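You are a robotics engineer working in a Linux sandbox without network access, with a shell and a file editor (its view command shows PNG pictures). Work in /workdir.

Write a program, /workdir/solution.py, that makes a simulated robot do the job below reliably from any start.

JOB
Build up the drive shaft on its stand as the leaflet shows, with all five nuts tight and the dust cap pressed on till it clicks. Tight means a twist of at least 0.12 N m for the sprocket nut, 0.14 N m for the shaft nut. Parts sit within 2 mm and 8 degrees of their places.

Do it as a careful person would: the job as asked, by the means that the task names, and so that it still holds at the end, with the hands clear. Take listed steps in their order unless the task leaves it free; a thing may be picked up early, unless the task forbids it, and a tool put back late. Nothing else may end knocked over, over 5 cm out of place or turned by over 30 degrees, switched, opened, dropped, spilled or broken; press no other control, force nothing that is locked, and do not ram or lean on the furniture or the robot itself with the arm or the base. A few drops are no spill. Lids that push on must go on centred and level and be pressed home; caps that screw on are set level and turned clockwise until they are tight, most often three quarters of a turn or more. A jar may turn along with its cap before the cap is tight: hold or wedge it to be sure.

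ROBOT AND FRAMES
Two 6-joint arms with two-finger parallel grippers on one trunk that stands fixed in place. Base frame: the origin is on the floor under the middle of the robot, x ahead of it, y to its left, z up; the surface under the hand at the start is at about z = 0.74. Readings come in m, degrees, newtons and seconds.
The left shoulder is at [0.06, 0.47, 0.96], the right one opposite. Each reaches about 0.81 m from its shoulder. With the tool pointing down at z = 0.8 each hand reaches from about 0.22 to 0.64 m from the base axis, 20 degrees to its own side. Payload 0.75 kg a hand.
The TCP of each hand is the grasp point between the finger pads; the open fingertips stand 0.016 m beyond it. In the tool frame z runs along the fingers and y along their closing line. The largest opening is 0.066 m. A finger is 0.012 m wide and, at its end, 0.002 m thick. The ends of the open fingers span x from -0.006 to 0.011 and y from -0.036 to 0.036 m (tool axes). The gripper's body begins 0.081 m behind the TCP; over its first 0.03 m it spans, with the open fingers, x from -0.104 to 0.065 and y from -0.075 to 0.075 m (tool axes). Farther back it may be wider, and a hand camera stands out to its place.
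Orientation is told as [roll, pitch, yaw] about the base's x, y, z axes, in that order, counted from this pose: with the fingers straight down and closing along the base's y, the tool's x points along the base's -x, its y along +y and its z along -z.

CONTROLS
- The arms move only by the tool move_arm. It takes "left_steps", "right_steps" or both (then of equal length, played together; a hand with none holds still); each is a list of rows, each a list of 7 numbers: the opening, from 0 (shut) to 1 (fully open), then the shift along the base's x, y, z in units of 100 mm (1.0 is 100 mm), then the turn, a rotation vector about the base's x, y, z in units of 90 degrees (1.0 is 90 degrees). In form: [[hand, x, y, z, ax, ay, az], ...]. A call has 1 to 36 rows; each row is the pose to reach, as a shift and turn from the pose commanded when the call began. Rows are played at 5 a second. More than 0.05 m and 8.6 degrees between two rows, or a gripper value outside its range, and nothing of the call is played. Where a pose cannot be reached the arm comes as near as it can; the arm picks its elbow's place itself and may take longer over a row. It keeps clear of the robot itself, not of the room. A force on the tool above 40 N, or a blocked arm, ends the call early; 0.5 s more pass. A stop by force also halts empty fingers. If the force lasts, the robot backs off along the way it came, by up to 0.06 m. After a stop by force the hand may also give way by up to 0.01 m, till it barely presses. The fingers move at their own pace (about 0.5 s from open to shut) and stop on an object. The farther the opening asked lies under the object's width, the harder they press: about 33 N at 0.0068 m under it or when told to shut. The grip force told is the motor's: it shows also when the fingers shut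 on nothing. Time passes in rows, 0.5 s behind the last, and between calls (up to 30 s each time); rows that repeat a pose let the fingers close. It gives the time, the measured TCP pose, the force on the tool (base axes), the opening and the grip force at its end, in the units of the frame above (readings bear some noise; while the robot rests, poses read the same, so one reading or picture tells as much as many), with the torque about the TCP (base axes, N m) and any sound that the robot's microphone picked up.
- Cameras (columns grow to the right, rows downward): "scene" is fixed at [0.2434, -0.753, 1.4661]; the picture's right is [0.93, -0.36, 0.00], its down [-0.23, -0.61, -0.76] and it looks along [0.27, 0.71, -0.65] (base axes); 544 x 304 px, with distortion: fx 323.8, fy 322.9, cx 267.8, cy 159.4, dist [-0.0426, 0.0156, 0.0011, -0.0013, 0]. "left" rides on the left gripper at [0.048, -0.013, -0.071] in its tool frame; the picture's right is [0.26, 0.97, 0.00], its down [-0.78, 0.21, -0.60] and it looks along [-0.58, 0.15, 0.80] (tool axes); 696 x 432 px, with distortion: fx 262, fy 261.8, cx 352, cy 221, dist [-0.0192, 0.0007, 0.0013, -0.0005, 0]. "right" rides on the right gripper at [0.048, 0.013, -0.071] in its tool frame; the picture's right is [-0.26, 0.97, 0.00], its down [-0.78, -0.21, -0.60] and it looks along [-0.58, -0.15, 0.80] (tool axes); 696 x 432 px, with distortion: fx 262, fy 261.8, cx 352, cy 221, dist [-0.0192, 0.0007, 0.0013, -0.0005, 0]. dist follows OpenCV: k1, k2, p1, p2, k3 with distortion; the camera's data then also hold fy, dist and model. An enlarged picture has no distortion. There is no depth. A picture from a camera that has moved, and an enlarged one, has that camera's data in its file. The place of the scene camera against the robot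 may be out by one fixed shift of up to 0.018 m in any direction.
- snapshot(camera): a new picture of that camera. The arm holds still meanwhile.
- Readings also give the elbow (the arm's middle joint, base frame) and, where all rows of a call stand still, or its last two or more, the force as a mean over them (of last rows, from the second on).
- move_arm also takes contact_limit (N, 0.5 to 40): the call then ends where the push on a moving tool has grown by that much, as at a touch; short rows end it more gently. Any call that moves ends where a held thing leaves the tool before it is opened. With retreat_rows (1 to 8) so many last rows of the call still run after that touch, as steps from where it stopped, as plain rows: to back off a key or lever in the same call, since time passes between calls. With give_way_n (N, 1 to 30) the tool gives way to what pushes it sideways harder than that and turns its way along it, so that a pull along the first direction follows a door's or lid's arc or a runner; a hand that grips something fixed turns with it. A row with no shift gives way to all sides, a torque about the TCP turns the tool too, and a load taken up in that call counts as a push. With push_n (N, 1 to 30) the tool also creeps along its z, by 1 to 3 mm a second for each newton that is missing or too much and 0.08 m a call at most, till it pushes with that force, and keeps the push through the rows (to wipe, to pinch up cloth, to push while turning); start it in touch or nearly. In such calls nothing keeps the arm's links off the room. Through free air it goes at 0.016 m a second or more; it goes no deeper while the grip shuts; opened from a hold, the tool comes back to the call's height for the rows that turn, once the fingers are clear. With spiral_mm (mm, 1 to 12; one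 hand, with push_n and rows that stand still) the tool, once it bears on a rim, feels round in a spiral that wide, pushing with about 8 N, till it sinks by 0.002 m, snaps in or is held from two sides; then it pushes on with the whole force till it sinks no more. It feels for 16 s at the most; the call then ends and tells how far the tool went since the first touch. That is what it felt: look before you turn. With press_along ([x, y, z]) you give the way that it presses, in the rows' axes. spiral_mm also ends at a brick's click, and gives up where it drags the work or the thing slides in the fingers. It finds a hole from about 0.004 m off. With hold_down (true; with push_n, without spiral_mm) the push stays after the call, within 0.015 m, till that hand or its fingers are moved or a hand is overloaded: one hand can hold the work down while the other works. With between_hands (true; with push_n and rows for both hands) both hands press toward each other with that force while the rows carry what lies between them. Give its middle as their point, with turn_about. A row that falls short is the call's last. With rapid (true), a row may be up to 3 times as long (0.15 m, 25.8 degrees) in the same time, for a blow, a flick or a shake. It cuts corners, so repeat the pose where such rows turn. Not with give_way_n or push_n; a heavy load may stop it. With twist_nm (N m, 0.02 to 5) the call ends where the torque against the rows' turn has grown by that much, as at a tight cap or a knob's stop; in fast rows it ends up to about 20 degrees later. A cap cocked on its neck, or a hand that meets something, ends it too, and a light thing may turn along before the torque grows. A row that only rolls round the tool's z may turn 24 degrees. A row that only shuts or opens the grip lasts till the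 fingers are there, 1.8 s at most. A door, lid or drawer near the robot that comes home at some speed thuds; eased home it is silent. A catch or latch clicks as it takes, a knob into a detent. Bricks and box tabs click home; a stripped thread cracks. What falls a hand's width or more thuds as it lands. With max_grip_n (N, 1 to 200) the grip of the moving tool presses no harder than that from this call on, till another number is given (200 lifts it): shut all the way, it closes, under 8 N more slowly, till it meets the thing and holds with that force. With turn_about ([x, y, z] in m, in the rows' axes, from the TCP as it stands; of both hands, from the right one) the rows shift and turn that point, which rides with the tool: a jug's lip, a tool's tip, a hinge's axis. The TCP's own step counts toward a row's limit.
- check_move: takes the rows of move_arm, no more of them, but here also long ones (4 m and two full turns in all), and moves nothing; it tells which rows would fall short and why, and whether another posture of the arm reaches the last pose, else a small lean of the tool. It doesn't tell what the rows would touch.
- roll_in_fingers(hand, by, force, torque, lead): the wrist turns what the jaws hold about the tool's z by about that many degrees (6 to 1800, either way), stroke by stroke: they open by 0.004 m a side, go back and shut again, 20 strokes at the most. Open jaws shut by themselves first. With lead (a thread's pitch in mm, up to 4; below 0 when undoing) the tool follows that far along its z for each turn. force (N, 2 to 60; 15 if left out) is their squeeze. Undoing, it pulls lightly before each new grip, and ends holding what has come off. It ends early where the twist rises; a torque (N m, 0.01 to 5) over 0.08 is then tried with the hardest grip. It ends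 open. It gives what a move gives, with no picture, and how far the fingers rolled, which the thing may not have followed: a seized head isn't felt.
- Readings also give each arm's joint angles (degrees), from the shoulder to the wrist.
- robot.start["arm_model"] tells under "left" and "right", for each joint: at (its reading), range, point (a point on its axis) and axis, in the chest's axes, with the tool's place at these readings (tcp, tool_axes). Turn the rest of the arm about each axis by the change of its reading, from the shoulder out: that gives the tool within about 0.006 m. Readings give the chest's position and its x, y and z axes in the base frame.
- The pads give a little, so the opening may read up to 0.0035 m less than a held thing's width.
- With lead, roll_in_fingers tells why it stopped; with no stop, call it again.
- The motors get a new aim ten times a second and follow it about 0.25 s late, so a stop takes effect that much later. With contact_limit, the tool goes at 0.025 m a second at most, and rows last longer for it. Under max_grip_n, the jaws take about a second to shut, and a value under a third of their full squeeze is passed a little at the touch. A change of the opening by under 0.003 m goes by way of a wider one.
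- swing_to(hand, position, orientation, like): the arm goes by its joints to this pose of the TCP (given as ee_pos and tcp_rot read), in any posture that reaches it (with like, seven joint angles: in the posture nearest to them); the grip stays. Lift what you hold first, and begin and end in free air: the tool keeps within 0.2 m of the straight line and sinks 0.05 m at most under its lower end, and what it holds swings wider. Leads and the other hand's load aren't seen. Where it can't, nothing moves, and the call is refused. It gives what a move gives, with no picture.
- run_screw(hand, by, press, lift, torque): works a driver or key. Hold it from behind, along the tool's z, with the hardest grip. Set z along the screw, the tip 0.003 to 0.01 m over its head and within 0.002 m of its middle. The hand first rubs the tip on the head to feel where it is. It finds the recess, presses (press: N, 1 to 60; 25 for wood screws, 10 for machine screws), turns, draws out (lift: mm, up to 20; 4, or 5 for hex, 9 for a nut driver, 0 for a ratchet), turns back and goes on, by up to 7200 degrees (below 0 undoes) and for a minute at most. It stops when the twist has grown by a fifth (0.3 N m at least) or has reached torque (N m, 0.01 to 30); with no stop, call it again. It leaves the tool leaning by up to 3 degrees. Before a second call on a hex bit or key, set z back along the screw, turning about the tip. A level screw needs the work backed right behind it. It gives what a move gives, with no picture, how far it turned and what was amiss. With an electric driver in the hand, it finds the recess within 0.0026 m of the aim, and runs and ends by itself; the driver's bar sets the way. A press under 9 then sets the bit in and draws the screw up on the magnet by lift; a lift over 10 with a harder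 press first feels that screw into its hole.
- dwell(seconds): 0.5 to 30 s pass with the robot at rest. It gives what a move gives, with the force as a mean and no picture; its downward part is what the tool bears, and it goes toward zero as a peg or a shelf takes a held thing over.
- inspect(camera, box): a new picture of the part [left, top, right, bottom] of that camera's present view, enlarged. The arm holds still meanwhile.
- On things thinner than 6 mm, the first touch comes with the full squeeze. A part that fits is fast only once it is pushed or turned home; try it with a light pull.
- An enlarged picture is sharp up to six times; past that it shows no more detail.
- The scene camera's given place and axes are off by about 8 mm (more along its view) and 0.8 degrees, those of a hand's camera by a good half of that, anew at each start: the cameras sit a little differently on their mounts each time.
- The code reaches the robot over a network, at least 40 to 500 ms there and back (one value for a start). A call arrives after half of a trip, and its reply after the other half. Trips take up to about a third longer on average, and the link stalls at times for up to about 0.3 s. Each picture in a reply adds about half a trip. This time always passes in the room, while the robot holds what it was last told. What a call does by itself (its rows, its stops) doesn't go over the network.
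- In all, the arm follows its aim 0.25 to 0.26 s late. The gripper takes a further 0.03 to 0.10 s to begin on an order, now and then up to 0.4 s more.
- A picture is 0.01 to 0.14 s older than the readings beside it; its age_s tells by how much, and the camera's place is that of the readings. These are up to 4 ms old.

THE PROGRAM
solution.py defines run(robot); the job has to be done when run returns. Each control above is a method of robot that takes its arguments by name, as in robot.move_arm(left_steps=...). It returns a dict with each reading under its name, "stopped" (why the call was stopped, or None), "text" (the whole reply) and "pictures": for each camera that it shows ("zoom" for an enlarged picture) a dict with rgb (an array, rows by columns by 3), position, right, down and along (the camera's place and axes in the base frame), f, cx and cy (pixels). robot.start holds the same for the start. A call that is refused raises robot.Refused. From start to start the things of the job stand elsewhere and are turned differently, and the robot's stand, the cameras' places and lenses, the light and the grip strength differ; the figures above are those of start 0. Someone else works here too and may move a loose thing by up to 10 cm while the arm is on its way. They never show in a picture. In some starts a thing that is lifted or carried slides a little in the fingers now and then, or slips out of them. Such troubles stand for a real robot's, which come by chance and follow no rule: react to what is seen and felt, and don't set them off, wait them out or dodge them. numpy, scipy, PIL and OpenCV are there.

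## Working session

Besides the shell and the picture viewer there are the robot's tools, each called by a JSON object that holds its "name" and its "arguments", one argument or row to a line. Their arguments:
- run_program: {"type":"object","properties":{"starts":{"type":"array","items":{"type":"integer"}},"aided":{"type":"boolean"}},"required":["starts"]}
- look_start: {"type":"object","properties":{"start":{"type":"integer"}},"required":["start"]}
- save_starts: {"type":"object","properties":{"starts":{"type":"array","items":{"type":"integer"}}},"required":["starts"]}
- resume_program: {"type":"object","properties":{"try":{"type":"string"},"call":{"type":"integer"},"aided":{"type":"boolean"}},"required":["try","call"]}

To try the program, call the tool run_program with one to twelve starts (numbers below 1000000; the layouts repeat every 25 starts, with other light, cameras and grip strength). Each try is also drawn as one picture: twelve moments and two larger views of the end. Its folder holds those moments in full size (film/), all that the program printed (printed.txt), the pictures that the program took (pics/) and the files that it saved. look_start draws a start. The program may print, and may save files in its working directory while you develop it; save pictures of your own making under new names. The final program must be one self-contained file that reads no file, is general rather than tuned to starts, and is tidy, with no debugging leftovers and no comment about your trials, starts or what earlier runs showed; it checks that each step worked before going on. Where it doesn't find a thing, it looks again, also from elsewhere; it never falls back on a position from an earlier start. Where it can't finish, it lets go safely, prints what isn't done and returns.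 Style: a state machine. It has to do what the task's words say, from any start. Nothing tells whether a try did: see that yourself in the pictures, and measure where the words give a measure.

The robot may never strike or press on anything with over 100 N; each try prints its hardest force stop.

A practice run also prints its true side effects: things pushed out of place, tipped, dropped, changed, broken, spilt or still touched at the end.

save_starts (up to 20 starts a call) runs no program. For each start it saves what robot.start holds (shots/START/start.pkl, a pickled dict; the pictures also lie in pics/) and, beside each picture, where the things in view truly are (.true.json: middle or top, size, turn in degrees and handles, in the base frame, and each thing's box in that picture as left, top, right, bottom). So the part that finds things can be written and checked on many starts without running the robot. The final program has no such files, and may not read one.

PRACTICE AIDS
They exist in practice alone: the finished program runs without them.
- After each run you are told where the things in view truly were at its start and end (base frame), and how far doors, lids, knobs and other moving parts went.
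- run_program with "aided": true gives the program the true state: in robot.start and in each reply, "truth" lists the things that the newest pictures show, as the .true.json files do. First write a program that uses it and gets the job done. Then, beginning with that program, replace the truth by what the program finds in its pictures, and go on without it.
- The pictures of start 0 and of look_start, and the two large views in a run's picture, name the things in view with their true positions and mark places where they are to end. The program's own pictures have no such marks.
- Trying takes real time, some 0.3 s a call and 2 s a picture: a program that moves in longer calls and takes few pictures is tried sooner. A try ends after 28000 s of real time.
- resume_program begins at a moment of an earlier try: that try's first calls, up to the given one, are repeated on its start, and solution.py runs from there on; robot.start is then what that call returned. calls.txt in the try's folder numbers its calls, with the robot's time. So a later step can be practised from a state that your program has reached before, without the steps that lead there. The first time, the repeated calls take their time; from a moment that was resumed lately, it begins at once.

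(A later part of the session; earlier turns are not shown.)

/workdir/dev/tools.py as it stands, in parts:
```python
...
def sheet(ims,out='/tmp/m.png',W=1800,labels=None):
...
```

```bash
cd /workdir; cat src/a_geom.py src/b_model.py src/c_parts.py
```

```text
import itertools
import math

import cv2
import numpy as np
from scipy import ndimage
from scipy.spatial.transform import Rotation

MM = 0.001
DEG = math.pi / 180
UP = np.array([0.0, 0.0, 1.0])


# ----------------------------------------------------------------------------
# Geometry: poses are 4 x 4 matrices, lengths in metres, angles in radians
# ----------------------------------------------------------------------------

def pose(R=None, p=(0, 0, 0)):
    T = np.eye(4)
    if R is not None:
        T[:3, :3] = R
    T[:3, 3] = p
    return T


def inv(T):
    return pose(T[:3, :3].T, -T[:3, :3].T @ T[:3, 3])


def carry(T, points):
    return np.asarray(points) @ T[:3, :3].T + T[:3, 3]


def turn(vector):
    return cv2.Rodrigues(np.array(vector, float))[0]


def turn_vector(R):
    return Rotation.from_matrix(R).as_rotvec()


def turn_z(angle):
    return turn([0, 0, angle])


def unit(v):
    return v / np.maximum(np.linalg.norm(v, axis=-1, keepdims=True), 1e-12)


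def norm(v):
    return float(np.linalg.norm(v))


def wrap(angle, period=2 * math.pi):
    return (angle + period / 2) % period - period / 2


def angle_between(a, b):
    return math.atan2(norm(np.cross(a, b)), float(np.dot(a, b)))


def swing(a, b):
    """The least rotation that takes direction a to direction b."""
    axis = np.cross(a, b)
    if norm(axis) < 1e-9:
        axis = np.cross(a, [0.6, 0.8, 0.0])
    return turn(unit(axis) * angle_between(a, b))


def heading(v):
    return math.atan2(v[1], v[0])


def along(azimuth):
    return np.array([math.cos(azimuth), math.sin(azimuth), 0.0])


def nudged(T, step):
    """T shifted by step[:3] and turned about its own origin by step[3:] (outer axes)."""
    return pose(turn(step[3:]) @ T[:3, :3], T[:3, 3] + step[:3])


def shifted(T, shift):
    return pose(T[:3, :3], T[:3, 3] + shift)


def difference(T, origin):
    """The step that nudges origin into T."""
    return np.r_[T[:3, 3] - origin[:3, 3], turn_vector(T[:3, :3] @ origin[:3, :3].T)]


def turned_about(T, point, vector):
    R = turn(vector)
    return pose(R @ T[:3, :3], point + R @ (T[:3, 3] - point))


def skew(v):
    return np.array([[0, -v[2], v[1]], [v[2], 0, -v[0]], [-v[1], v[0], 0]])


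# ----------------------------------------------------------------------------
# Shape models: the edges a camera can see and the solids that hide them
# ----------------------------------------------------------------------------

class Convex:
    """Half-spaces n.x <= d (rows n, d), cut by an upright cylinder (x, y, radius) if one is given."""

    def __init__(self, planes=(), drum=None):
        self.planes = np.array(planes, float).reshape(-1, 4)
        self.drum = drum

    def span(self, start, ray, margin):
        """Where each line start + s * ray enters and leaves the body grown by margin."""
        enter, leave = np.full(len(start), -1e9), np.full(len(start), 1e9)
        if len(self.planes):
            room = self.planes[:, 3] + margin - start @ self.planes[:, :3].T
            rate = ray @ self.planes[:, :3].T
            rate[np.abs(rate) < 1e-12] = 1e-12
            enter = np.where(rate < 0, room / rate, -1e9).max(1)
            leave = np.where(rate > 0, room / rate, 1e9).min(1)
        if self.drum is not None:
            offset = start[:, :2] - self.drum[:2]
            a = (ray[:, :2] ** 2).sum(1) + 1e-14
            b = (offset * ray[:, :2]).sum(1)
            square = b * b - a * ((offset ** 2).sum(1) - (self.drum[2] + margin) ** 2)
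            root = np.sqrt(np.maximum(square, 0))
            enter = np.where(square > 0, np.maximum(enter, (-b - root) / a), 1e9)
            leave = np.minimum(leave, (-b + root) / a)
        return enter, leave


class Outline:
    """A convex cross-section in mm: a circle, a polygon given by its flats, or a circle with flats."""

    def __init__(self, radius=None, flats=(), at=(0, 0)):
        self.radius, self.flats, self.at = radius, list(flats), np.array(at, float)

    def grown(self, by):
        radius = None if self.radius is None else self.radius + by
        return Outline(radius, [(a, d + by) for a, d in self.flats], self.at)

    def corners(self):
        if self.radius is not None:
            spread = [(a, math.acos(d / self.radius)) for a, d in self.flats]
            return np.array([self.radius * along(a + s * w)[:2] for a, w in spread for s in (-1, 1)]
                            ).reshape(-1, 2) + self.at
        pairs = zip(self.flats, self.flats[1:] + self.flats[:1])
        return np.array([np.linalg.solve([along(a)[:2], along(b)[:2]], [d, e])
                         for (a, d), (b, e) in pairs]) + self.at

    def arc_at(self, angles):
        """Which of these directions lead to the round part of the outline."""
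        keep = np.ones(np.shape(angles), bool)
        for a, d in self.flats:
            keep &= self.radius * np.cos(angles - a) < d
        return keep

    def convex(self, low=None, high=None):
        planes = [[*along(a), (d + along(a)[:2] @ self.at) * MM] for a, d in self.flats]
        if low is not None:
            planes += [[0, 0, -1, -low * MM], [0, 0, 1, high * MM]]
        return Convex(planes, None if self.radius is None else np.r_[self.at, self.radius] * MM)


def hexagon(across_flats):
    return Outline(flats=[(k * math.pi / 3, across_flats / 2) for k in range(6)])


def two_flats(diameter, across_flats):
    return Outline(diameter / 2, [(0, across_flats / 2), (math.pi, across_flats / 2)])


def rectangle(x, y):
    return Outline(flats=[(k * math.pi / 2, (x, y)[k % 2] / 2) for k in range(4)])


class Shape:
    """Built in mm about an upright z axis; kept in metres."""

    def __init__(self, spacing=1.8):
        self.spacing = spacing
        self.points, self.tangents = np.zeros((0, 3)), np.zeros((0, 3))
        self.walls, self.solids = [], []

    def add(self, points, tangents):
        self.points = np.vstack([self.points, np.asarray(points) * MM])
        self.tangents = np.vstack([self.tangents, unit(np.asarray(tangents, float))])

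    def line(self, a, b, count=None):
        a, b = np.array(a, float), np.array(b, float)
        count = count or int(np.clip(norm(b - a) / self.spacing, 2, 24))
        self.add(a + np.outer((np.arange(count) + 0.5) / count, b - a), np.tile(b - a, (count, 1)))

    def rim(self, outline, z):
        corners = [[*c, z] for c in outline.corners()]
        if outline.radius is None:
            sides = zip(corners, corners[1:] + corners[:1])
        else:
            sides = zip(corners[::2], corners[1::2])
            count = int(np.clip(2 * math.pi * outline.radius / self.spacing, 10, 60))
            a = (np.arange(count) + 0.5) * 2 * math.pi / count
            a = a[outline.arc_at(a)]
            ring = outline.at + outline.radius * np.c_[np.cos(a), np.sin(a)]
            self.add(np.c_[ring, np.full(len(a), z)], np.c_[-np.sin(a), np.cos(a), 0 * a])
        for a, b in sides:
            self.line(a, b)

    def wall(self, outline, low, high):
        for corner in outline.corners():
            self.line([*corner, low], [*corner, high])
        if outline.radius is not None:
            count = int(np.clip((high - low) / self.spacing, 2, 24))
            self.walls.append((outline, low + (high - low) * (np.arange(count) + 0.5) / count))

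    def solid(self, outline, low, high, bore=None):
        self.solids.append((outline.convex(low, high), bore and bore.convex()))

    def block(self, outline, low, high, bore=None, bevel=0.0, under=0.0):
        """An upright prism with its top and bottom outer edges bevelled; the bore's rims are not added."""
        self.wall(outline, low + under, high - bevel)
        self.solid(outline, low + under, high - bevel, bore)
        self.rim(outline, high - bevel)
        self.rim(outline, low + under)
        if bevel:
            self.rim(outline.grown(-bevel), high)
            self.solid(outline.grown(-bevel), high - bevel, high, bore)
        if under:
            self.rim(outline.grown(-under), low)
            self.solid(outline.grown(-under), low, low + under, bore)

    def mouth(self, bore, z, sink=0.0):
        """The rims where a bore opens at height z; sink is its countersink, below zero at a bottom face."""
        self.rim(bore.grown(abs(sink)), z)
        if sink:
            self.rim(bore, z - sink)

    def edges(self, eye):
        """Edge points and their directions, with the round walls' silhouettes as seen from eye."""
        points, tangents = [self.points], [self.tangents]
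        for outline, heights in self.walls:
            offset = eye[:2] / MM - outline.at
            spread = math.acos(min(outline.radius / max(norm(offset), 1e-6), 1))
            for a in heading(offset) + np.array([-spread, spread]):
                if spread > 0 and outline.arc_at(a):
                    side = outline.at + outline.radius * along(a)[:2]
                    points.append(np.c_[np.tile(side, (len(heights), 1)), heights] * MM)
                    tangents.append(np.tile(UP, (len(heights), 1)))
        return np.vstack(points), np.vstack(tangents)

    def hides(self, points, eye, margin=-0.08 * MM):
        hidden = np.zeros(len(points), bool)
        ray = eye - points
        for body, bore in self.solids:
            enter, leave = body.span(points, ray, margin)
            enter, leave = np.maximum(enter, 0), np.minimum(leave, 1)
            hit = leave > enter
            if bore is not None and hit.any():
                first, last = bore.span(points, ray, -margin)
                hit &= (first > enter) | (last < leave)
            hidden |= hit
        return hidden


# ----------------------------------------------------------------------------
# The parts of the drive shaft (mm; each stands on z = 0, its axis along z)
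# ----------------------------------------------------------------------------

def ring_shape(radius, height, bore, bevel, sink, spacing=1.8):
    shape, hole = Shape(spacing), Outline(bore)
    shape.block(Outline(radius), 0, height, hole, bevel, bevel)
    shape.mouth(hole, height, sink)
    shape.mouth(hole, 0, -sink)
    return shape


def bearing_shape():
    shape = ring_shape(20, 12, 8.8, 0.5, 0.6, 2.5)
    for radius, z in itertools.product((11.5, 17.1), (0, 12)):
        shape.rim(Outline(radius), z)
    shape.rim(Outline(16.4), 11.6)
    return shape


def clamp_shape():
    shape, hole = Shape(2.2), Outline(9.0)
    shape.block(Outline(22), 0, 3, hole)
    shape.block(Outline(12.8), 3, 12, hole)
    shape.mouth(hole, 12, 0.8)
    shape.mouth(hole, 0)
    return shape


def around(radius, count, first=0.0):
    return [radius * along(first + 2 * math.pi * k / count)[:2] for k in range(count)]


def hub_shape(radius, pin_circle, pin_radius, pin_top, pin_bevel):
    shape, hole = Shape(2.2), two_flats(17.4, 14.5)
    shape.block(Outline(radius), 0, 7, hole, 0.5, 0.5)
    shape.block(Outline(14), 7, 22, hole, 1.0)
    shape.mouth(hole, 22)
    shape.mouth(hole, 0)
    for at in around(pin_circle, 4):
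        shape.block(Outline(pin_radius, at=at), 7, pin_top, None, pin_bevel)
    return shape


def wheel_shape(holes, bevel):
    shape, hole = Shape(2.8), Outline(14.3)
    shape.block(Outline(23), 3, 15, hole, bevel)
    shape.mouth(hole, 15, bevel)
    shape.mouth(hole, 0)
    for radius, at in holes:
        shape.rim(Outline(radius, at=at), 3)
    return shape


def disc_shape():
    vents = around(47.1, 12) + around(54.2, 12, 15 * DEG)
    shape = wheel_shape([(3.45, at) for at in around(31, 4)] + [(2.15, at) for at in vents], 0.55)
    shape.block(Outline(60), 0, 3, Outline(14.3))
    return shape


def sprocket_shape():
    shape = wheel_shape([(4.45, at) for at in around(38, 4) + around(41, 4, 45 * DEG)], 0.0)
    shape.solid(Outline(55), 0, 3, Outline(14.3))
    pitch = 2 * math.pi / 56
    for gap, side in itertools.product(np.arange(56) * pitch, (-1, 1)):
        shape.line(54.9 * along(gap + side * 0.11 * pitch) + 3 * UP,
                   58.6 * along(gap + side * 0.44 * pitch) + 3 * UP, 1)
    return shape


def nut_shape(across_flats, height, bore, collar=0.0):
    shape, hole = Shape(1.5), Outline(bore)
    shape.block(hexagon(across_flats), collar, height, hole)
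    if collar:
        shape.block(Outline(9), 0, collar, hole)
    shape.mouth(hole, height)
    shape.mouth(hole, 0)
    return shape
```

```bash
cd /workdir; cat src/d_fit.py dev/tools.py dev/base0.py
```

```text
# ----------------------------------------------------------------------------
# Pictures, and fitting shapes to the edges in them
# ----------------------------------------------------------------------------

class Frame:
    """A pose to be fitted, with what is known of it beforehand (shift and turn, outer axes)."""

    def __init__(self, T, shift=0.0, tilt=0.0, spin=None, height=None):
        self.T, self.prior = T.copy(), T.copy()
        spread = np.array([shift, shift, shift if height is None else height,
                           tilt, tilt, tilt if spin is None else spin])
        self.free = bool(spread.any())
        self.weight = np.diag(1 / np.maximum(spread, 1e-6) ** 2)
        self.covariance = np.diag(spread ** 2)


class Body:
    """A shape that rides on a frame. One that is not matched only hides others, by its margin."""

    def __init__(self, shape, frame, offset=None, matched=True, margin=-0.08 * MM):
        self.shape, self.frame, self.matched, self.margin = shape, frame, matched, margin
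        self.offset = np.eye(4) if offset is None else offset

    @property
    def T(self):
        return self.frame.T @ self.offset


class View:
    """A picture whose camera (axes right, down, along) rides on a frame."""

    def __init__(self, picture, frame, offset=None):
        self.rgb = np.ascontiguousarray(picture["rgb"])
        self.frame = frame
        self.offset = np.eye(4) if offset is None else offset
        self.f = np.array([picture["f"], picture.get("fy", picture["f"])], float)
        self.centre = np.array([picture["cx"], picture["cy"]], float)
        self.dist = np.array(picture.get("dist", np.zeros(5)), float)
        self.size = np.array(self.rgb.shape[1::-1])
        self.tensors = {}

    @property
    def T(self):
        return self.frame.T @ self.offset

    def distortion(self, xy):
        k1, k2, p1, p2, k3 = self.dist
        x, y = xy[..., 0], xy[..., 1]
        r2 = np.minimum(x * x + y * y, 4)
        bend = r2 * (k1 + r2 * (k2 + r2 * k3))
        return np.stack([x * bend + 2 * p1 * x * y + p2 * (r2 + 2 * x * x),
                         y * bend + 2 * p2 * x * y + p1 * (r2 + 2 * y * y)], -1)

    def project(self, points):
        local = carry(inv(self.T), points)
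        xy = local[..., :2] / np.maximum(local[..., 2:], 1e-3)
        if self.dist.any():
            xy = xy + self.distortion(xy)
        return xy * self.f + self.centre

    def rays(self, pixels):
        seen = xy = (np.asarray(pixels, float) - self.centre) / self.f
        for _ in range(4):
            xy = seen - self.distortion(xy)
        return unit(np.concatenate([xy, np.ones_like(xy[..., :1])], -1)) @ self.T[:3, :3].T

    def on_level(self, pixels, height):
        rays, eye = self.rays(pixels), self.T[:3, 3]
        return eye + rays * (height - eye[2]) / np.minimum(rays[..., 2:], -1e-3)

    def inside(self, pixels, border=3):
        return ((pixels > border) & (pixels < self.size - 1 - border)).all(-1)

    def scale_at(self, point):
        """Pixels to the metre at this point."""
        return self.f[0] / max(carry(inv(self.T), point)[2], 0.02)

    def sample(self, image, pixels):
        grid = np.asarray(pixels, np.float32).reshape(len(pixels), -1, 2)
        return cv2.remap(image, grid, None, cv2.INTER_LINEAR, borderMode=cv2.BORDER_REPLICATE)

    def tensor(self, blur):
        """Products of the colour gradients (xx, xy, yy), in units of the picture's grain."""
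        if blur not in self.tensors:
            image = cv2.GaussianBlur(np.log(self.rgb.astype(np.float32) + 30), (0, 0), blur)
            gx, gy = (cv2.Scharr(image, cv2.CV_32F, *order, scale=blur / 32) for order in ((1, 0), (0, 1)))
            tensor = np.dstack([(gx * gx).sum(2), (gx * gy).sum(2), (gy * gy).sum(2)])
            grain = np.percentile((tensor[..., 0] + tensor[..., 2])[::4, ::4], 40)
            self.tensors[blur] = tensor / (4 * grain + 0.008 ** 2)
        return self.tensors[blur]

    def edge_strength(self, pixels, normals, blur):
        """How strong an edge runs across each normal; pixels is (points, samples, 2)."""
        xx, xy, yy = np.moveaxis(self.sample(self.tensor(blur), pixels), -1, 0)
        nx, ny = normals[:, :1], normals[:, 1:]
        across = nx * nx * xx + 2 * nx * ny * xy + ny * ny * yy
        return np.sqrt(np.maximum(across - 4 * (xx + yy - across), 0))


def visible_edges(view, body, bodies):
    """A body's edge points that the view can see: points, pixels, picture normals, gradients."""
    camera, T = view.T, body.T
    eye = camera[:3, 3]
    points, tangents = body.shape.edges(carry(inv(T), eye))
    points, tangents = carry(T, points), tangents @ T[:3, :3].T
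    keep = view.inside(view.project(points)) & ((points - eye) @ camera[:3, 2] > 0.02)
    keep &= np.abs((unit(points - eye) * tangents).sum(1)) < 0.98
    for other in bodies:
        if keep.any():
            back = inv(other.T)
            keep[keep] = ~other.shape.hides(carry(back, points[keep]), carry(back, eye), other.margin)
    points, tangents = points[keep], tangents[keep]
    pixels = view.project(points)
    run = unit(view.project(points + 1e-4 * tangents) - pixels)
    normals = np.c_[-run[:, 1], run[:, 0]]
    local = carry(inv(camera), points)
    scaled = normals * view.f
    gradient = np.c_[scaled, -(scaled * local[:, :2]).sum(1) / local[:, 2]] / local[:, 2:]
    return points, pixels, normals, gradient @ camera[:3, :3].T


def edges_across(view, pixels, normals, reach, count=5):
    """The strongest edges within reach pixels along each normal: their offsets and strengths (0 to 1)."""
    blur = 0.8 if reach < 9 else 1.3 if reach < 25 else 2.2
    stride = 0.5 if reach < 9 else 1.0
    steps = np.arange(-math.ceil(reach) - 1, math.ceil(reach) + 1.1, stride)
    grid = pixels[:, None] + normals[:, None] * steps[None, :, None]
    profile = view.edge_strength(grid, normals, blur) * view.inside(grid, 1)
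    before, here, after = profile[:, :-2], profile[:, 1:-1], profile[:, 2:]
    peaks = np.where((here > before) & (here >= after), here, 0)
    places = steps[1:-1] + stride * 0.5 * (before - after) / np.minimum(before - 2 * here + after, -1e-6)
    best = np.argsort(-peaks, 1)[:, :count]
    strength = np.take_along_axis(peaks, best, 1)
    return np.take_along_axis(places, best, 1), strength ** 2 / (strength ** 2 + 3 * strength + 2)


def pose_jacobian(points, gradient, frame):
    return np.c_[gradient, np.cross(points - frame.T[:3, 3], gradient)]


def fit(views, bodies, reaches, ties=()):
    """Moves the free frames till the bodies' edges lie on the pictures' edges.

    One round is made for each reach (how far to search, in metres at the body). A tie
    (frame, other, relative pose, spreads) holds two frames softly together.
    """
    frames = list({id(x.frame): x.frame for x in [*views, *bodies] if x.frame.free}.values())
    slot = {id(frame): slice(6 * k, 6 * k + 6) for k, frame in enumerate(frames)}
    size = 6 * len(frames)
    for reach in reaches:
        rows = []
        for view, body in itertools.product(views, bodies):
            if not body.matched or not (body.frame.free or view.frame.free) or body.frame is view.frame:
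                continue
            points, pixels, normals, gradient = visible_edges(view, body, bodies)
            if len(points) == 0:
                continue
            scale = view.scale_at(points.mean(0))
            span = float(np.clip(reach * scale, 2.5, 70))
            J = np.zeros((len(points), size))
            for frame, sign in ((body.frame, 1), (view.frame, -1)):
                if frame.free:
                    J[:, slot[id(frame)]] += sign * pose_jacobian(points, gradient, frame)
            floor = max(0.6, 0.07 * MM * scale)
            rows.append((J, *edges_across(view, pixels, normals, span),
                         np.tile([span, floor], (len(points), 1))))
        if not rows:
            return
        J, places, strength, widths = (np.vstack(column) for column in zip(*rows))
        prior, pull = prior_terms(frames, slot, ties)
        step = np.zeros(size)
        for share in np.geomspace(0.45, 0.16, 7):
            width = np.maximum(widths[:, :1] * share, widths[:, 1:])
            match = strength * np.exp(-0.5 * ((places - (J @ step)[:, None]) / width) ** 2)
            match /= (match.sum(1, keepdims=True) + 0.12) * (2.0 * width) ** 2
            information = prior + J.T @ (J * match.sum(1, keepdims=True))
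            step = np.linalg.solve(information, pull + J.T @ (match * places).sum(1))
        covariance = np.linalg.inv(information)
        for frame in frames:
            where = slot[id(frame)]
            frame.T, frame.covariance = nudged(frame.T, step[where]), covariance[where, where]


def prior_terms(frames, slot, ties):
    size = 6 * len(frames)
    prior, pull = np.zeros((size, size)), np.zeros(size)
    for frame in frames:
        where = slot[id(frame)]
        prior[where, where] = frame.weight
        pull[where] = frame.weight @ difference(frame.prior, frame.T)
    for frame, other, relative, spread in ties:
        wanted = other.T @ relative
        axes = np.kron(np.eye(2), other.T[:3, :3].T)
        J = np.zeros((6, size))
        if frame.free:
            J[:, slot[id(frame)]] = np.eye(6)
        if other.free:
            J[:, slot[id(other)]] = -np.eye(6)
            J[:3, slot[id(other)]][:, 3:] = skew(wanted[:3, 3] - other.T[:3, 3])
        J = axes @ J / np.asarray(spread)[:, None]
        prior += J.T @ J
        pull += J.T @ (axes @ difference(wanted, frame.T) / spread)
    return prior, pull


def agreement(views, body, bodies, tolerance=0.2 * MM):
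    """How well a body's visible edges are borne out (0 to 1), and how many points say so."""
    marks = [np.zeros(0)]
    for view in views:
        points, pixels, normals, _ = visible_edges(view, body, bodies)
        if len(points):
            width = max(0.9, tolerance * view.scale_at(points.mean(0)))
            places, strength = edges_across(view, pixels, normals, min(3 * width, 8.9))
            marks.append((strength * np.exp(-0.5 * (places / width) ** 2)).max(1))
    marks = np.concatenate(marks)
    return float(marks.sum() / (len(marks) + 5)), len(marks)
import json,glob,os,pickle,sys
from PIL import Image
def load_src(ns,pat='/workdir/src/[a-y]_*.py'):
    for f in sorted(glob.glob(pat)):
        exec(compile(open(f).read(),f,'exec'),ns)
load_src(globals())
np.set_printoptions(precision=3,suppress=True,linewidth=170)
def pic(path):
    if not path.endswith('.png'): path=glob.glob(path+'*.png')[0]
    d=json.load(open(path[:-4]+'.json')); d['rgb']=np.array(Image.open(path).convert('RGB')); return d
def camT(d):
    R=np.array([d['right'],d['down'],d['along']],float).T
    u,_,v=np.linalg.svd(R); return pose(u@v,d['position'])
def overlay(view,bodies,sc=2,crop=None,pad=25):
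    im=cv2.resize(view.rgb,None,fx=sc,fy=sc,interpolation=cv2.INTER_CUBIC); allp=[]
    cols=[(255,0,255),(0,255,255),(255,255,0),(0,255,0),(255,128,0)]
    for k,b in enumerate([b for b in bodies if b.matched]):
        P,px,n,_=visible_edges(view,b,bodies); allp.append(px)
        for p in px: cv2.circle(im,tuple(int(round(x)) for x in ((p+0.5)*sc-0.5)*16),12,cols[k%5],-1,cv2.LINE_AA,4)
    if crop:
        A=np.vstack(allp)
        if len(A):
            lo=np.maximum(A.min(0)-pad,0)*sc; hi=(A.max(0)+pad)*sc
            im=im[int(lo[1]):int(hi[1]),int(lo[0]):int(hi[0])]
    return im
def sheet(ims,out='/tmp/m.png',W=1800,labels=None):
    x=y=rh=0;pos=[];w=0
    for i in ims:
        if x+i.shape[1]>W and x>0: x=0;y+=rh;rh=0
        pos.append((x,y)); x+=i.shape[1]; rh=max(rh,i.shape[0]); w=max(w,x)
    M=np.zeros((y+rh,w,3),np.uint8)
    for k,(i,(x,y)) in enumerate(zip(ims,pos)):
        M[y:y+i.shape[0],x:x+i.shape[1]]=i
        if labels: cv2.putText(M,str(labels[k]),(x+3,y+14),0,0.45,(255,255,0),1,cv2.LINE_AA)
    Image.fromarray(M).save(out)
import numpy as np, time, os, pickle
from scipy.spatial.transform import Rotation as Rot
R0=np.diag([-1.,1,-1])
def rot(rpy): return Rot.from_euler('xyz',rpy,degrees=True).as_matrix()@R0
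class Rig:
    def __init__(s,robot):
        s.robot=robot; s.last=robot.start; s.g={'left':1.0,'right':1.0}
    def pose(s,h): return np.array(s.last[h+'_ee_pos']), rot(s.last[h+'_tcp_rot'])
    def rel(s,h,d,rv=(0,0,0),g=None,step=0.03,hold=0,**kw):
        if g is not None: s.g[h]=g
        d=np.array(d,float); rv=np.degrees(np.array(rv,float))
        n=int(max(1,np.ceil(np.linalg.norm(d)/step),np.ceil(np.linalg.norm(rv)/8)))
        rows=[[s.g[h]]+list(d*10*min(1,(i+1)/n))+list(rv/90*min(1,(i+1)/n)) for i in range(n+hold)]
        s.last=s.robot.move_arm(**{h+'_steps':rows},**kw); return s.last
    def go(s,h,p,R,n=1,**kw):
        for i in range(n):
            p0,Rr=s.pose(h)
            s.rel(h,np.array(p)-p0,Rot.from_matrix(R@Rr.T).as_rotvec(),**kw)
        return s.last
    def show(s,h,tag=''):
        l=s.last; print(tag,l['time_s'],l[h+'_ee_pos'],l[h+'_tcp_rot'],'F',l[h+'_ft_force'],'T',l[h+'_wrist_torque'],'gap',l[h+'_finger_gap'],l[h+'_grasp_force'],l[h+'_joint angles'],l['stopped'])
    def zoom(s,h,P,rad):
        c=s.robot.snapshot(camera=h)['pictures'][h]
        d=np.array(P)-c['position']; z=d@c['along']
        u=c['cx']+c['f']*(d@c['right'])/z; v=c['cy']+c['f']*(d@c['down'])/z; r=c['f']*rad/z
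        return s.robot.inspect(camera=h,box=[int(max(0,u-r*1.6)),int(max(0,v-r)),int(min(696,u+r*1.6)),int(min(432,v+r))])
SH={'left':np.array([0.06,0.47,0.96]),'right':np.array([0.06,-0.47,0.96])}
def trot(az,tilt,roll=0):
    return Rot.from_euler('z',az,degrees=True).as_matrix()@Rot.from_euler('y',-tilt,degrees=True).as_matrix()@Rot.from_euler('z',roll,degrees=True).as_matrix()@R0
def azim(h,P): return np.degrees(np.arctan2(P[1]-SH[h][1],P[0]-SH[h][0]))
def zoomat(robot,c,h,P,z):
    d=np.array(P)-c['position']; zz=d@c['along']
    u=c['cx']+c['f']*(d@c['right'])/zz; v=c['cy']+c['f']*(d@c['down'])/zz
    H,W=c['rgb'].shape[:2]; w=W/z/2; hh=H/z/2
    u=np.clip(u,w,W-w); v=np.clip(v,hh,H-hh)
    return robot.inspect(camera=h,box=[int(u-w),int(v-hh),int(u+w),int(v+hh)])
```

```bash
cd /workdir; cat solution.py; cat /tmp/c4.py /tmp/c6.py; cat dev/calib.py; ls runs/008_start1 shots/1 shots/1/*; cat shots/1/pics/*scene.true.json | head -80
```

```text
import numpy as np, time, os, pickle
from scipy.spatial.transform import Rotation as Rot
R0=np.diag([-1.,1,-1])
def rot(rpy): return Rot.from_euler('xyz',rpy,degrees=True).as_matrix()@R0
class Rig:
    def __init__(s,robot):
        s.robot=robot; s.last=robot.start; s.g={'left':1.0,'right':1.0}
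    def pose(s,h): return np.array(s.last[h+'_ee_pos']), rot(s.last[h+'_tcp_rot'])
    def rel(s,h,d,rv=(0,0,0),g=None,step=0.03,hold=0,**kw):
        if g is not None: s.g[h]=g
        d=np.array(d,float); rv=np.degrees(np.array(rv,float))
        n=int(max(1,np.ceil(np.linalg.norm(d)/step),np.ceil(np.linalg.norm(rv)/8)))
        rows=[[s.g[h]]+list(d*10*min(1,(i+1)/n))+list(rv/90*min(1,(i+1)/n)) for i in range(n+hold)]
        s.last=s.robot.move_arm(**{h+'_steps':rows},**kw); return s.last
    def go(s,h,p,R,n=1,**kw):
        for i in range(n):
            p0,Rr=s.pose(h)
            s.rel(h,np.array(p)-p0,Rot.from_matrix(R@Rr.T).as_rotvec(),**kw)
        return s.last
    def show(s,h,tag=''):
        l=s.last; print(tag,l['time_s'],l[h+'_ee_pos'],l[h+'_tcp_rot'],'F',l[h+'_ft_force'],'T',l[h+'_wrist_torque'],'gap',l[h+'_finger_gap'],l[h+'_grasp_force'],l[h+'_joint angles'],l['stopped'])
    def zoom(s,h,P,rad):
        c=s.robot.snapshot(camera=h)['pictures'][h]
        d=np.array(P)-c['position']; z=d@c['along']
        u=c['cx']+c['f']*(d@c['right'])/z; v=c['cy']+c['f']*(d@c['down'])/z; r=c['f']*rad/z
        return s.robot.inspect(camera=h,box=[int(max(0,u-r*1.6)),int(max(0,v-r)),int(min(696,u+r*1.6)),int(min(432,v+r))])
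SH={'left':np.array([0.06,0.47,0.96]),'right':np.array([0.06,-0.47,0.96])}
def trot(az,tilt,roll=0):
    return Rot.from_euler('z',az,degrees=True).as_matrix()@Rot.from_euler('y',-tilt,degrees=True).as_matrix()@Rot.from_euler('z',roll,degrees=True).as_matrix()@R0
def azim(h,P): return np.degrees(np.arctan2(P[1]-SH[h][1],P[0]-SH[h][0]))
def zoomat(robot,c,h,P,z):
    d=np.array(P)-c['position']; zz=d@c['along']
    u=c['cx']+c['f']*(d@c['right'])/zz; v=c['cy']+c['f']*(d@c['down'])/zz
    H,W=c['rgb'].shape[:2]; w=W/z/2; hh=H/z/2
    u=np.clip(u,w,W-w); v=np.clip(v,hh,H-hh)
    return robot.inspect(camera=h,box=[int(u-w),int(v-hh),int(u+w),int(v+hh)])
def run(robot):
    g=Rig(robot); rng=np.random.default_rng(1); log=[]
    def shot(h,tag):
        r=robot.snapshot(camera=h); log.append((tag,h,{k:v for k,v in g.last.items() if k not in('pictures','text')},r['pictures'][h])); return r['pictures'][h]
    for h,o,sg in (('left','right',1),('right','left',-1)):
        g.go(o,[0.3,-0.42*sg,1.05],trot(0,0))
        for i in range(22):
            a=-sg*rng.uniform(5,55); r=rng.uniform(0.3,0.52); t=rng.uniform(-5,25); z=rng.uniform(0.97,1.06) if i<14 else rng.uniform(0.86,0.92)
            if i>=14: r=rng.uniform(0.28,0.42)
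            p=SH[h]+r*np.array([np.cos(np.radians(a)),np.sin(np.radians(a)),0]); p[2]=z
            if i==14: q,R=g.pose(h); g.go(h,[p[0],p[1],q[2]],R)
            R=trot(a+rng.uniform(-25,25)-sg*10,t,rng.uniform(-25,25) if i%4 else -sg*70)
            if i==0: p=np.array([.36,.2*sg,1.03]); R=trot(-40*sg,0)
            g.go(h,p,R); shot(h,'pose')
        q,R=g.pose(h); g.go(h,[q[0],q[1],1.03],R)
        g.go(h,[.42,.15*sg,0.99],trot(-42*sg,14),n=2); shot(h,'step0')
        if h=='left':
          for d in ([1,0,0],[1,0,0],[1,0,0],[1,0,0],[-1,0,0],[-1,0,0],[-2,0,0],[-2,0,0],[0,0,1],[0,0,1],[0,0,2],[0,0,2],[0,0,-2],[0,0,-2],[0,0,-2],[0,2,0],[0,2,0],[0,-2,0],[0,-2,0]):
            q,_=g.pose(h); g.rel(h,np.array(d)*.001); print(d,np.round((g.pose(h)[0]-q)*1000,1),g.last[h+'_tcp_rot'],g.last[h+'_ft_force']); shot(h,'step')
        g.go(h,[.36,.25*sg,0.9],trot(-40*sg,0))
        for op in (1,.6,.3,.1):
            g.rel(h,[0,0,0],g=op,hold=3); r=robot.inspect(camera=h,box=[232,100,472,250]); log.append(('fingers',h,{k:v for k,v in g.last.items() if k not in('pictures','text')},r['pictures']['zoom']))
        g.rel(h,[0,0,0.12],g=1)
    pickle.dump(log,open('log.pkl','wb'))
exec(open('/workdir/dev/calib.py').read())
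SH={'ball bearing':bearing_shape(),'short spacer':ring_shape(12.5,12,8.8,.5,.8),'long spacer':ring_shape(12.5,22,8.8,.5,.8),'clamp plate':clamp_shape(),'red disc hub':hub_shape(37,31,3,13.5,1.2),'blue sprocket hub':hub_shape(47,38,4,21,1),'brake disc':disc_shape(),'chain sprocket':sprocket_shape(),'sprocket nut':nut_shape(17.3,25,4.4,4.6),'shaft washer':ring_shape(17,3,6.4,.4,0),'shaft nut':nut_shape(19,10,6.4)}
def truth(s):
    T={}
    for c in ('scene','left','right'):
        for t in json.load(open(f'/workdir/shots/{s}/pics/000_{c}.true.json'))['things']: T[(t['name'],tuple(t['centre']))]=t
    return list(T.values())
def flat_bodies(s):
    W=Frame(np.eye(4)); out=[]
    for t in truth(s):
        if t['tilt']==0:
            y=t['yaw']+(90 if 'hub' in t['name'] or 'nut' in t['name'] else 0)
            z=0.7405 if t['foot_top_z'][0]<0.745 else 0.751 if t['foot_top_z'][0]<0.755 else 0.759
            out.append(Body(SH[t['name']],W,pose(turn_z(y*DEG),t['centre'][:2]+[z])))
    return out
if __name__=='__main__':
    B=flat_bodies(1); Q='runs/006_start1/pics/'; ims=[]; cams={}
    for p,h in (('004','l'),('011','l'),('029','r')):
        d=pic(Q+p); T0=camT(d); best=None
        e=np.array([.02,.04,6.5*DEG]) * [1,-1,1] if h=='l' else np.array([.06,.035,3.5*DEG])
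        for k in range(12):
            T=turned_about(T0,T0[:3,3]+T0[:3,2]*.087,e+np.random.randn(3)*.012*(k>0)); f=Frame(T,.01,.05); v=View(d,f)
            fit([v],B,(.012,.008,.005,.003,.002,.001)); a=np.mean([agreement([v],b,B)[0] for b in B])
            if best is None or a>best[0]: best=(a,v)
        v=best[1]; print(p,best[0],difference(v.T,T0)*[1e3,1e3,1e3,57.3,57.3,57.3]); cams[p]=v.T; ims.append(overlay(v,B,1.2))
    pickle.dump(cams,open('/tmp/cams.pkl','wb')); sheet(ims)
exec(open('/workdir/dev/calib.py').read())
cams=pickle.load(open('/tmp/cams.pkl','rb')); Q='runs/006_start1/pics/'
def stand(lx,ly,t,c,rb,hb,cb,rc,hc,cc,rs,fl,z1,z2,g,rt,z3,z4,r4):
    s=Shape(1.5); s.block(rectangle(lx,ly),0,t,None,c); s.block(Outline(rb),t,hb,None,cb); s.block(Outline(rc),hb,hc,None,cc)
    o=Outline(rs,[(math.pi/2*FL,fl),(math.pi/2*FL+math.pi,fl)])
    s.wall(o,hc,z1); s.solid(o,hc,z1); s.rim(o,z1); s.rim(o.grown(-g),z2); s.solid(o.grown(-g),z1,z2)
    s.wall(Outline(rt),z2,z3); s.solid(Outline(rt),z2,z3); s.rim(Outline(r4),z4); s.solid(Outline(r4),z3,z4)
    return s
P=dict(lx=120,ly=150,t=12,c=1,rb=23,hb=18,cb=.6,rc=11.5,hc=23,cc=.8,rs=8.5,fl=7,z1=145,z2=148,g=1.2,rt=5.9,z3=169,z4=171,r4=4.9)
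T=pose(None,(.501,.111,.751))
def zoomview(p,wide):
    d=pic(Q+p); w=pic(Q+wide); return View(d,Frame(cams[wide]@inv(camT(w))@camT(d)))
for FL in (0,1):
    vs=[zoomview('011','011'),zoomview('012','011'),zoomview('005','004'),zoomview('029','029'),zoomview('019','011'),zoomview('025','011')]
    Ts=[]
    for k,v in enumerate(vs):
        S=stand(**P); f=Frame(T,.005,.02); b=Body(S,f)
        if k>=4:
            tip=np.array([(372,247),(348,317)][k-4],float); top=carry(T,[0,0,.171]); r=v.rays(tip); eye=v.T[:3,3]
            f=Frame(shifted(T,eye+r*((top-eye)@r)-top),.005,.02); b=Body(S,f)
        fit([v],[b],(.004,.003,.002,.001)); Ts.append(f.T)
    P2,Ts,im=calib(stand,P,vs,Ts,(.001,.001,.001,.001,.0007,.0007,.0005,.0005,.0004),('ly',))
    if FL==0: ims=im
    else: ims=ims[4:]+[cv2.resize(i,None,fx=.7,fy=.7) for i in (im[0],im[3])]+im[4:]
sheet([i[-700:] for i in ims])
exec(open('/workdir/dev/tools.py').read())
def calib(make,P,views,frames_T,reaches,fixed=(),sig=1.0,verbose=True):
    """views: list of View (fixed frames); one free pose per view; shared dims"""
    P=dict(P); P0=dict(P); keys=[k for k in P if k not in fixed]
    Ts=[T.copy() for T in frames_T]
    for reach in reaches:
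        S=make(**P); rows=[]; n=6*len(views)+len(keys)
        Sk=[make(**{**P,k:P[k]+1e-4}) for k in keys]
        for i,v in enumerate(views):
            fr=Frame(Ts[i],0.01,0.1); b=Body(S,fr)
            pts,px,nr,gr=visible_edges(v,b,[b])
            eye=carry(inv(Ts[i]),v.T[:3,3]); E0,_=S.edges(eye)
            from scipy.spatial import cKDTree
            idx=cKDTree(carry(Ts[i],E0)).query(pts)[1]
            J=np.zeros((len(pts),n)); J[:,6*i:6*i+6]=pose_jacobian(pts,gr,fr)
            for j,s in enumerate(Sk):
                E1,_=s.edges(eye)
                if len(E1)==len(E0): J[:,6*len(views)+j]=((((E1-E0)[idx])@Ts[i][:3,:3].T)*gr).sum(1)/1e-4
            sc=v.scale_at(pts.mean(0)); span=float(np.clip(reach*sc,2.5,70))
            rows.append((J,*edges_across(v,px,nr,span),np.tile([span,0.6],(len(pts),1))))
        J,pl,st,w=(np.vstack(c) for c in zip(*rows))
        prior=np.diag(np.r_[np.tile([1/.02**2]*3+[1/.2**2]*3,len(views)),np.ones(len(keys))/(sig if reach<0.0011 else 0.02)**2])
        pull=np.r_[np.zeros(6*len(views)),[(P0[k]-P[k])/sig**2 for k in keys]]
        step=np.zeros(n)
        for share in np.geomspace(.45,.16,7):
            width=np.maximum(w[:,:1]*share,w[:,1:])
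            m=st*np.exp(-.5*((pl-(J@step)[:,None])/width)**2); m/=(m.sum(1,keepdims=True)+.12)*(2*width)**2
            H=prior+J.T@(J*m.sum(1,keepdims=True)); step=np.linalg.solve(H,pull+J.T@(m*pl).sum(1))
        for i in range(len(views)): Ts[i]=nudged(Ts[i],step[6*i:6*i+6])
        for j,k in enumerate(keys): P[k]+=step[6*len(views)+j]
    sd=np.sqrt(np.diag(np.linalg.inv(H)))[6*len(views):]
    S=make(**P); bs=[Body(S,Frame(T)) for T in Ts]
    if verbose: print({k:(round(float(P[k]),2),round(float(s),2)) for k,s in zip(keys,sd)},[round(agreement([v],b,[b])[0],2) for v,b in zip(views,bs)])
    return P,Ts,[overlay(v,[b],sc=2.2,crop=True,pad=10) for v,b in zip(views,bs)]
def V(path):
    d=pic(path); return View(d,Frame(camT(d)))
def search(S,v,px,ztop,htop,yaws=(0,),tilts=((0,0),),R=(.004,.002,.001,.0006)):
    best=None
    for y in yaws:
      for t in tilts:
        Rm=turn([t[0]*DEG,t[1]*DEG,0])@turn_z(y*DEG)
        fr=Frame(pose(Rm,v.on_level(np.array(px,float),ztop)-Rm[:,2]*htop),.01,.15,spin=.3); b=Body(S,fr)
        fit([v],[b],R); a=agreement([v],b,[b],.4*MM)[0]
        if best is None or a>best[0]: best=(a,fr.T)
    return best[1]
shots/1/start.pkl

runs/008_start1:
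calls.txt
film
film.png
log.pkl
pics
printed.txt
solution.py

shots/1:
pics
start.pkl

shots/1/pics:
000_left.json
000_left.png
000_left.true.json
000_right.json
000_right.png
000_right.true.json
000_scene.json
000_scene.png
000_scene.true.json
{"time_s": 0.0, "things": [{"name": "ball bearing", "centre": [0.644, 0.163, 0.752], "size": [0.04, 0.04, 0.012], "yaw": 20.0, "tilt": 20, "foot_top_z": [0.738, 0.767], "box": [209, 154, 223, 165]}, {"name": "short spacer", "centre": [0.638, 0.247, 0.752], "size": [0.025, 0.025, 0.012], "yaw": -53.0, "tilt": 39, "foot_top_z": [0.736, 0.768], "box": [191, 172, 200, 180]}, {"name": "red disc hub", "centre": [0.545, 0.261, 0.762], "size": [0.074, 0.074, 0.022], "yaw": -66.0, "tilt": 0, "foot_top_z": [0.751, 0.773], "box": [197, 187, 222, 211]}, {"name": "brake disc", "centre": [0.584, 0.44, 0.758], "size": [0.118, 0.118, 0.015], "yaw": 42.0, "tilt": 0, "foot_top_z": [0.751, 0.766], "box": [127, 207, 171, 248]}, {"name": "clamp plate", "centre": [0.282, 0.149, 0.754], "size": [0.044, 0.044, 0.012], "yaw": -166.0, "tilt": 24, "foot_top_z": [0.738, 0.77], "box": [293, 231, 308, 247]}, {"name": "long spacer", "centre": [0.319, 0.237, 0.762], "size": [0.025, 0.025, 0.022], "yaw": 161.0, "tilt": 0, "foot_top_z": [0.751, 0.773]}, {"name": "ball bearing", "centre": [0.338, 0.345, 0.757], "size": [0.04, 0.04, 0.012], "yaw": -149.0, "tilt": 0, "foot_top_z": [0.751, 0.763], "box": [223, 263, 239, 279]}, {"name": "short spacer", "centre": [0.446, 0.25, 0.757], "size": [0.025, 0.025, 0.012], "yaw": 123.0, "tilt": 0, "foot_top_z": [0.751, 0.763], "box": [229, 215, 239, 224]}, {"name": "blue sprocket hub", "centre": [0.607, -0.052, 0.762], "size": [0.094, 0.094, 0.022], "yaw": 102.0, "tilt": 0, "foot_top_z": [0.751, 0.773], "box": [275, 119, 290, 129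]}, {"name": "chain sprocket", "centre": [0.591, -0.239, 0.758], "size": [0.114, 0.114, 0.015], "yaw": 54.0, "tilt": 0, "foot_top_z": [0.751, 0.766], "box": [302, 94, 335, 120]}, {"name": "shaft washer", "centre": [0.34, -0.059, 0.76], "size": [0.034, 0.034, 0.003], "yaw": -99.0, "tilt": 0, "foot_top_z": [0.759, 0.762], "box": [332, 177, 343, 186]}, {"name": "sprocket nut", "centre": [0.641, 0.06, 0.752], "size": [0.018, 0.02, 0.025], "yaw": 99.0, "tilt": 0, "foot_top_z": [0.74, 0.765]}, {"name": "sprocket nut", "centre": [0.379, 0.11, 0.763], "size": [0.018, 0.02, 0.025], "yaw": -96.0, "tilt": 0, "foot_top_z": [0.751, 0.776], "box": [284, 201, 291, 210]}, {"name": "sprocket nut", "centre": [0.447, -0.129, 0.763], "size": [0.018, 0.02, 0.025], "yaw": -73.0, "tilt": 0, "foot_top_z": [0.751, 0.776], "box": [324, 141, 331, 151]}, {"name": "sprocket nut", "centre": [0.389, 0.012, 0.763], "size": [0.018, 0.02, 0.025], "yaw": 102.0, "tilt": 0, "foot_top_z": [0.751, 0.776], "box": [306, 178, 312, 189]}, {"name": "shaft nut", "centre": [0.283, -0.149, 0.751], "size": [0.019, 0.022, 0.01], "yaw": 35.0, "tilt": 43, "foot_top_z": [0.738, 0.764], "box": [368, 175, 375, 182]}]}
```

View /workdir/start0/pics/000_scene.png

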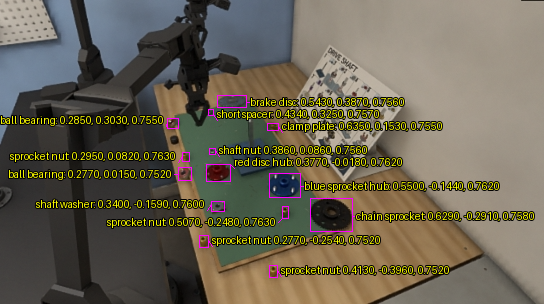

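```bash
cd /workdir; cat > /tmp/a1.py <<'E'
exec(open('/workdir/dev/tools.py').read())
L=pickle.load(open('/workdir/runs/008_start1/log.pkl','rb'))
print(len(L)); print(L[0][2]); print({k:v for k,v in L[0][3].items() if k!='rgb'})
ims=[cv2.resize(l[3]['rgb'],None,fx=.5,fy=.5,interpolation=cv2.INTER_AREA) for l in L if l[0]=='pose'][::2]
sheet(ims,W=1750)
st=pickle.load(open('/workdir/shots/1/start.pkl','rb'))
print(st.keys()); print(st['arm_model'])
E
python3 /tmp/a1.py; cat runs/008_start1/printed.txt | head -40
```

```text
73
{'stopped': None, 'time_s': 5.0, 'left_ee_pos': [0.358, 0.2033, 1.0307], 'left_tcp_rot': [-0.4, 0.6, -39.6], 'left_ft_force': [-2.8, 3.8, -0.5], 'left_wrist_torque': [0.09, 0.13, 0.01], 'left_finger_gap': 0.0659, 'left_grasp_force': 0.0, 'left_joint angles': [41.6, 8.4, 0.0, 85.0, 0.4, 87.3, 2.0], 'left_elbow': [0.1377, 0.4037, 1.2489], 'right_ee_pos': [0.3011, -0.4192, 1.0566], 'right_tcp_rot': [0.7, 0.1, 0.0], 'right_ft_force': [4.8, 1.0, 2.2], 'right_wrist_torque': [-0.04, -0.15, -0.01], 'right_finger_gap': 0.0659, 'right_grasp_force': 0.0, 'right_joint angles': [11.3, -21.3, 0.0, 112.2, 0.8, 89.1, 11.2], 'right_elbow': [0.0067, -0.4811, 1.2595], "left joints allow a turn about the tool's z of": [170.0, -170.0], 'chest position': [0.0001, -0.0001, 0.9601], 'chest axes': [[1.0, 0.0, 0.0], [0.0, 1.0, 0.0], [0.0, 0.0, 1.0]]}
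{'position': array([0.313, 0.224, 1.102]), 'right': array([ 0.417,  0.909, -0.003]), 'down': array([ 0.736, -0.336,  0.587]), 'along': array([ 0.533, -0.248, -0.809]), 'f': 262.0, 'cx': 352.0, 'cy': 221.0, 'fy': 261.8, 'dist': array([-0.019,  0.001,  0.001, -0.001,  0.   ]), 'model': 'radial', 'age_s': 0.013}
dict_keys(['stopped', 'text', 'time_s', 'left_ee_pos', 'left_tcp_rot', 'left_ft_force', 'left_wrist_torque', 'left_finger_gap', 'left_grasp_force', 'left_joint angles', 'left_elbow', 'right_ee_pos', 'right_tcp_rot', 'right_ft_force', 'right_wrist_torque', 'right_finger_gap', 'right_grasp_force', 'right_joint angles', 'right_elbow', 'chest position', 'chest axes', 'pictures', 'arm_model'])
{'left': {'at': [39.43, 2.25, 0.01, 84.71, 0.01, 93.87, 39.21], 'range': [[-175.0, 175.0], [-104.0, 70.0], [0.0, 0.0], [2.0, 178.0], [-175.0, 175.0], [-105.0, 126.0], [-175.0, 175.0]], 'point': [[0.06, 0.47, -0.048], [0.06, 0.47, 0.0], [0.06, 0.47, 0.0], [0.1151, 0.4247, 0.2974], [0.2693, 0.2979, 0.308], [0.3465, 0.2345, 0.3133], [0.3453, 0.2354, 0.2086]], 'axis': [[0.0, 0.0, -1.0], [0.6351, 0.7725, 0.0], [0.0, 0.0, 0.0], [0.6351, 0.7725, 0.0], [-0.7714, 0.6342, -0.053], [0.6351, 0.7724, -0.0002], [0.0113, -0.009, 0.9999]], 'slides': [False, False, False, False, False, False, False], 'tcp': [0.3443, 0.2363, 0.1136], 'tool_axes': [[-0.9999, 0.0029, 0.0106], [0.0029, 1.0, 0.009], [-0.0105, 0.009, -0.9999]]}, 'right': {'at': [55.72, 34.15, 0.0, 50.62, 0.1, 96.19, 55.44], 'range': [[-175.0, 175.0], [-104.0, 70.0], [0.0, 0.0], [2.0, 178.0], [-175.0, 175.0], [-105.0, 126.0], [-175.0, 175.0]], 'point': [[0.06, -0.47, -0.0481], [0.06, -0.47, 0.0], [0.06, -0.47, 0.0], [0.1826, -0.2901, 0.2148], [0.2948, -0.1256, 0.233], [0.3509, -0.0433, 0.2421], [0.3498, -0.0446, 0.1374]], 'axis': [[0.0, 0.0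, 1.0], [-0.8263, 0.5633, 0.0], [0.0, 0.0, 0.0], [-0.8263, 0.5633, 0.0], [0.561, 0.8228, 0.091], [-0.8263, 0.5632, 0.0018], [-0.011, -0.013, -0.9999]], 'slides': [False, False, False, False, False, False, False], 'tcp': [0.3488, -0.0459, 0.0424], 'tool_axes': [[-0.9999, -0.0041, 0.0102], [-0.0043, 0.9999, -0.013], [-0.0102, -0.013, -0.9999]]}}
[1, 0, 0] [ 1.  -2.1  0.3] [0.0, -14.2, -42.2] [-4.6, 4.2, -1.7]
[1, 0, 0] [ 0.2 -0.1  0.2] [0.0, -14.2, -42.2] [-4.5, 3.8, -0.7]
[1, 0, 0] [ 0.7 -0.7  0.4] [0.0, -14.3, -42.2] [-4.6, 5.3, -2.4]
[1, 0, 0] [ 0.9 -0.2  0.3] [0.1, -14.4, -42.3] [-5.7, 4.4, -2.2]
[-1, 0, 0] [ 0.2  0.1 -0.6] [0.1, -14.3, -42.3] [-3.4, 2.5, -1.6]
[-1, 0, 0] [0.1 0.  0. ] [0.1, -14.3, -42.3] [-0.7, 1.1, -0.1]
[-2, 0, 0] [0. 0. 0.] [0.1, -14.3, -42.3] [2.5, -1.2, 2.2]
[-2, 0, 0] [-1.6  0.3 -2.4] [0.0, -14.0, -42.2] [4.7, -3.8, 1.1]
[0, 0, 1] [-0.3  0.  -0.3] [0.0, -13.9, -42.2] [2.7, -1.6, -0.4]
[0, 0, 1] [-0.6 -0.1  0.2] [0.0, -13.9, -42.2] [2.2, -1.6, -0.8]
[0, 0, 2] [-0.7  0.5 -0.2] [0.0, -13.7, -42.2] [-0.9, 1.1, -3.0]
[0, 0, 2] [-0.1  0.   1.1] [0.0, -13.5, -42.2] [-1.6, 1.8, -3.4]
[0, 0, -2] [ 0.1 -0.1  0.5] [0.0, -13.6, -42.2] [0.9, -0.5, 0.1]
[0, 0, -2] [ 0.7 -0.4  0.1] [0.0, -13.9, -42.2] [1.5, -1.5, 1.0]
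[0, 0, -2] [ 0.6 -0.7  0.1] [0.0, -14.1, -42.3] [4.0, -3.7, 1.7]
[0, 2, 0] [-1.2  0.9 -2.5] [0.0, -13.8, -42.3] [4.3, -4.0, 0.4]
[0, 2, 0] [-0.5  0.9 -2. ] [0.1, -13.6, -42.3] [5.0, -4.3, 0.9]
[0, -2, 0] [0.2 0.1 0. ] [0.1, -13.7, -42.3] [1.7, -2.3, -0.2]
[0, -2, 0] [-0.3 -0.3  0.2] [0.0, -13.7, -42.2] [-0.5, 0.9, -2.3]
```

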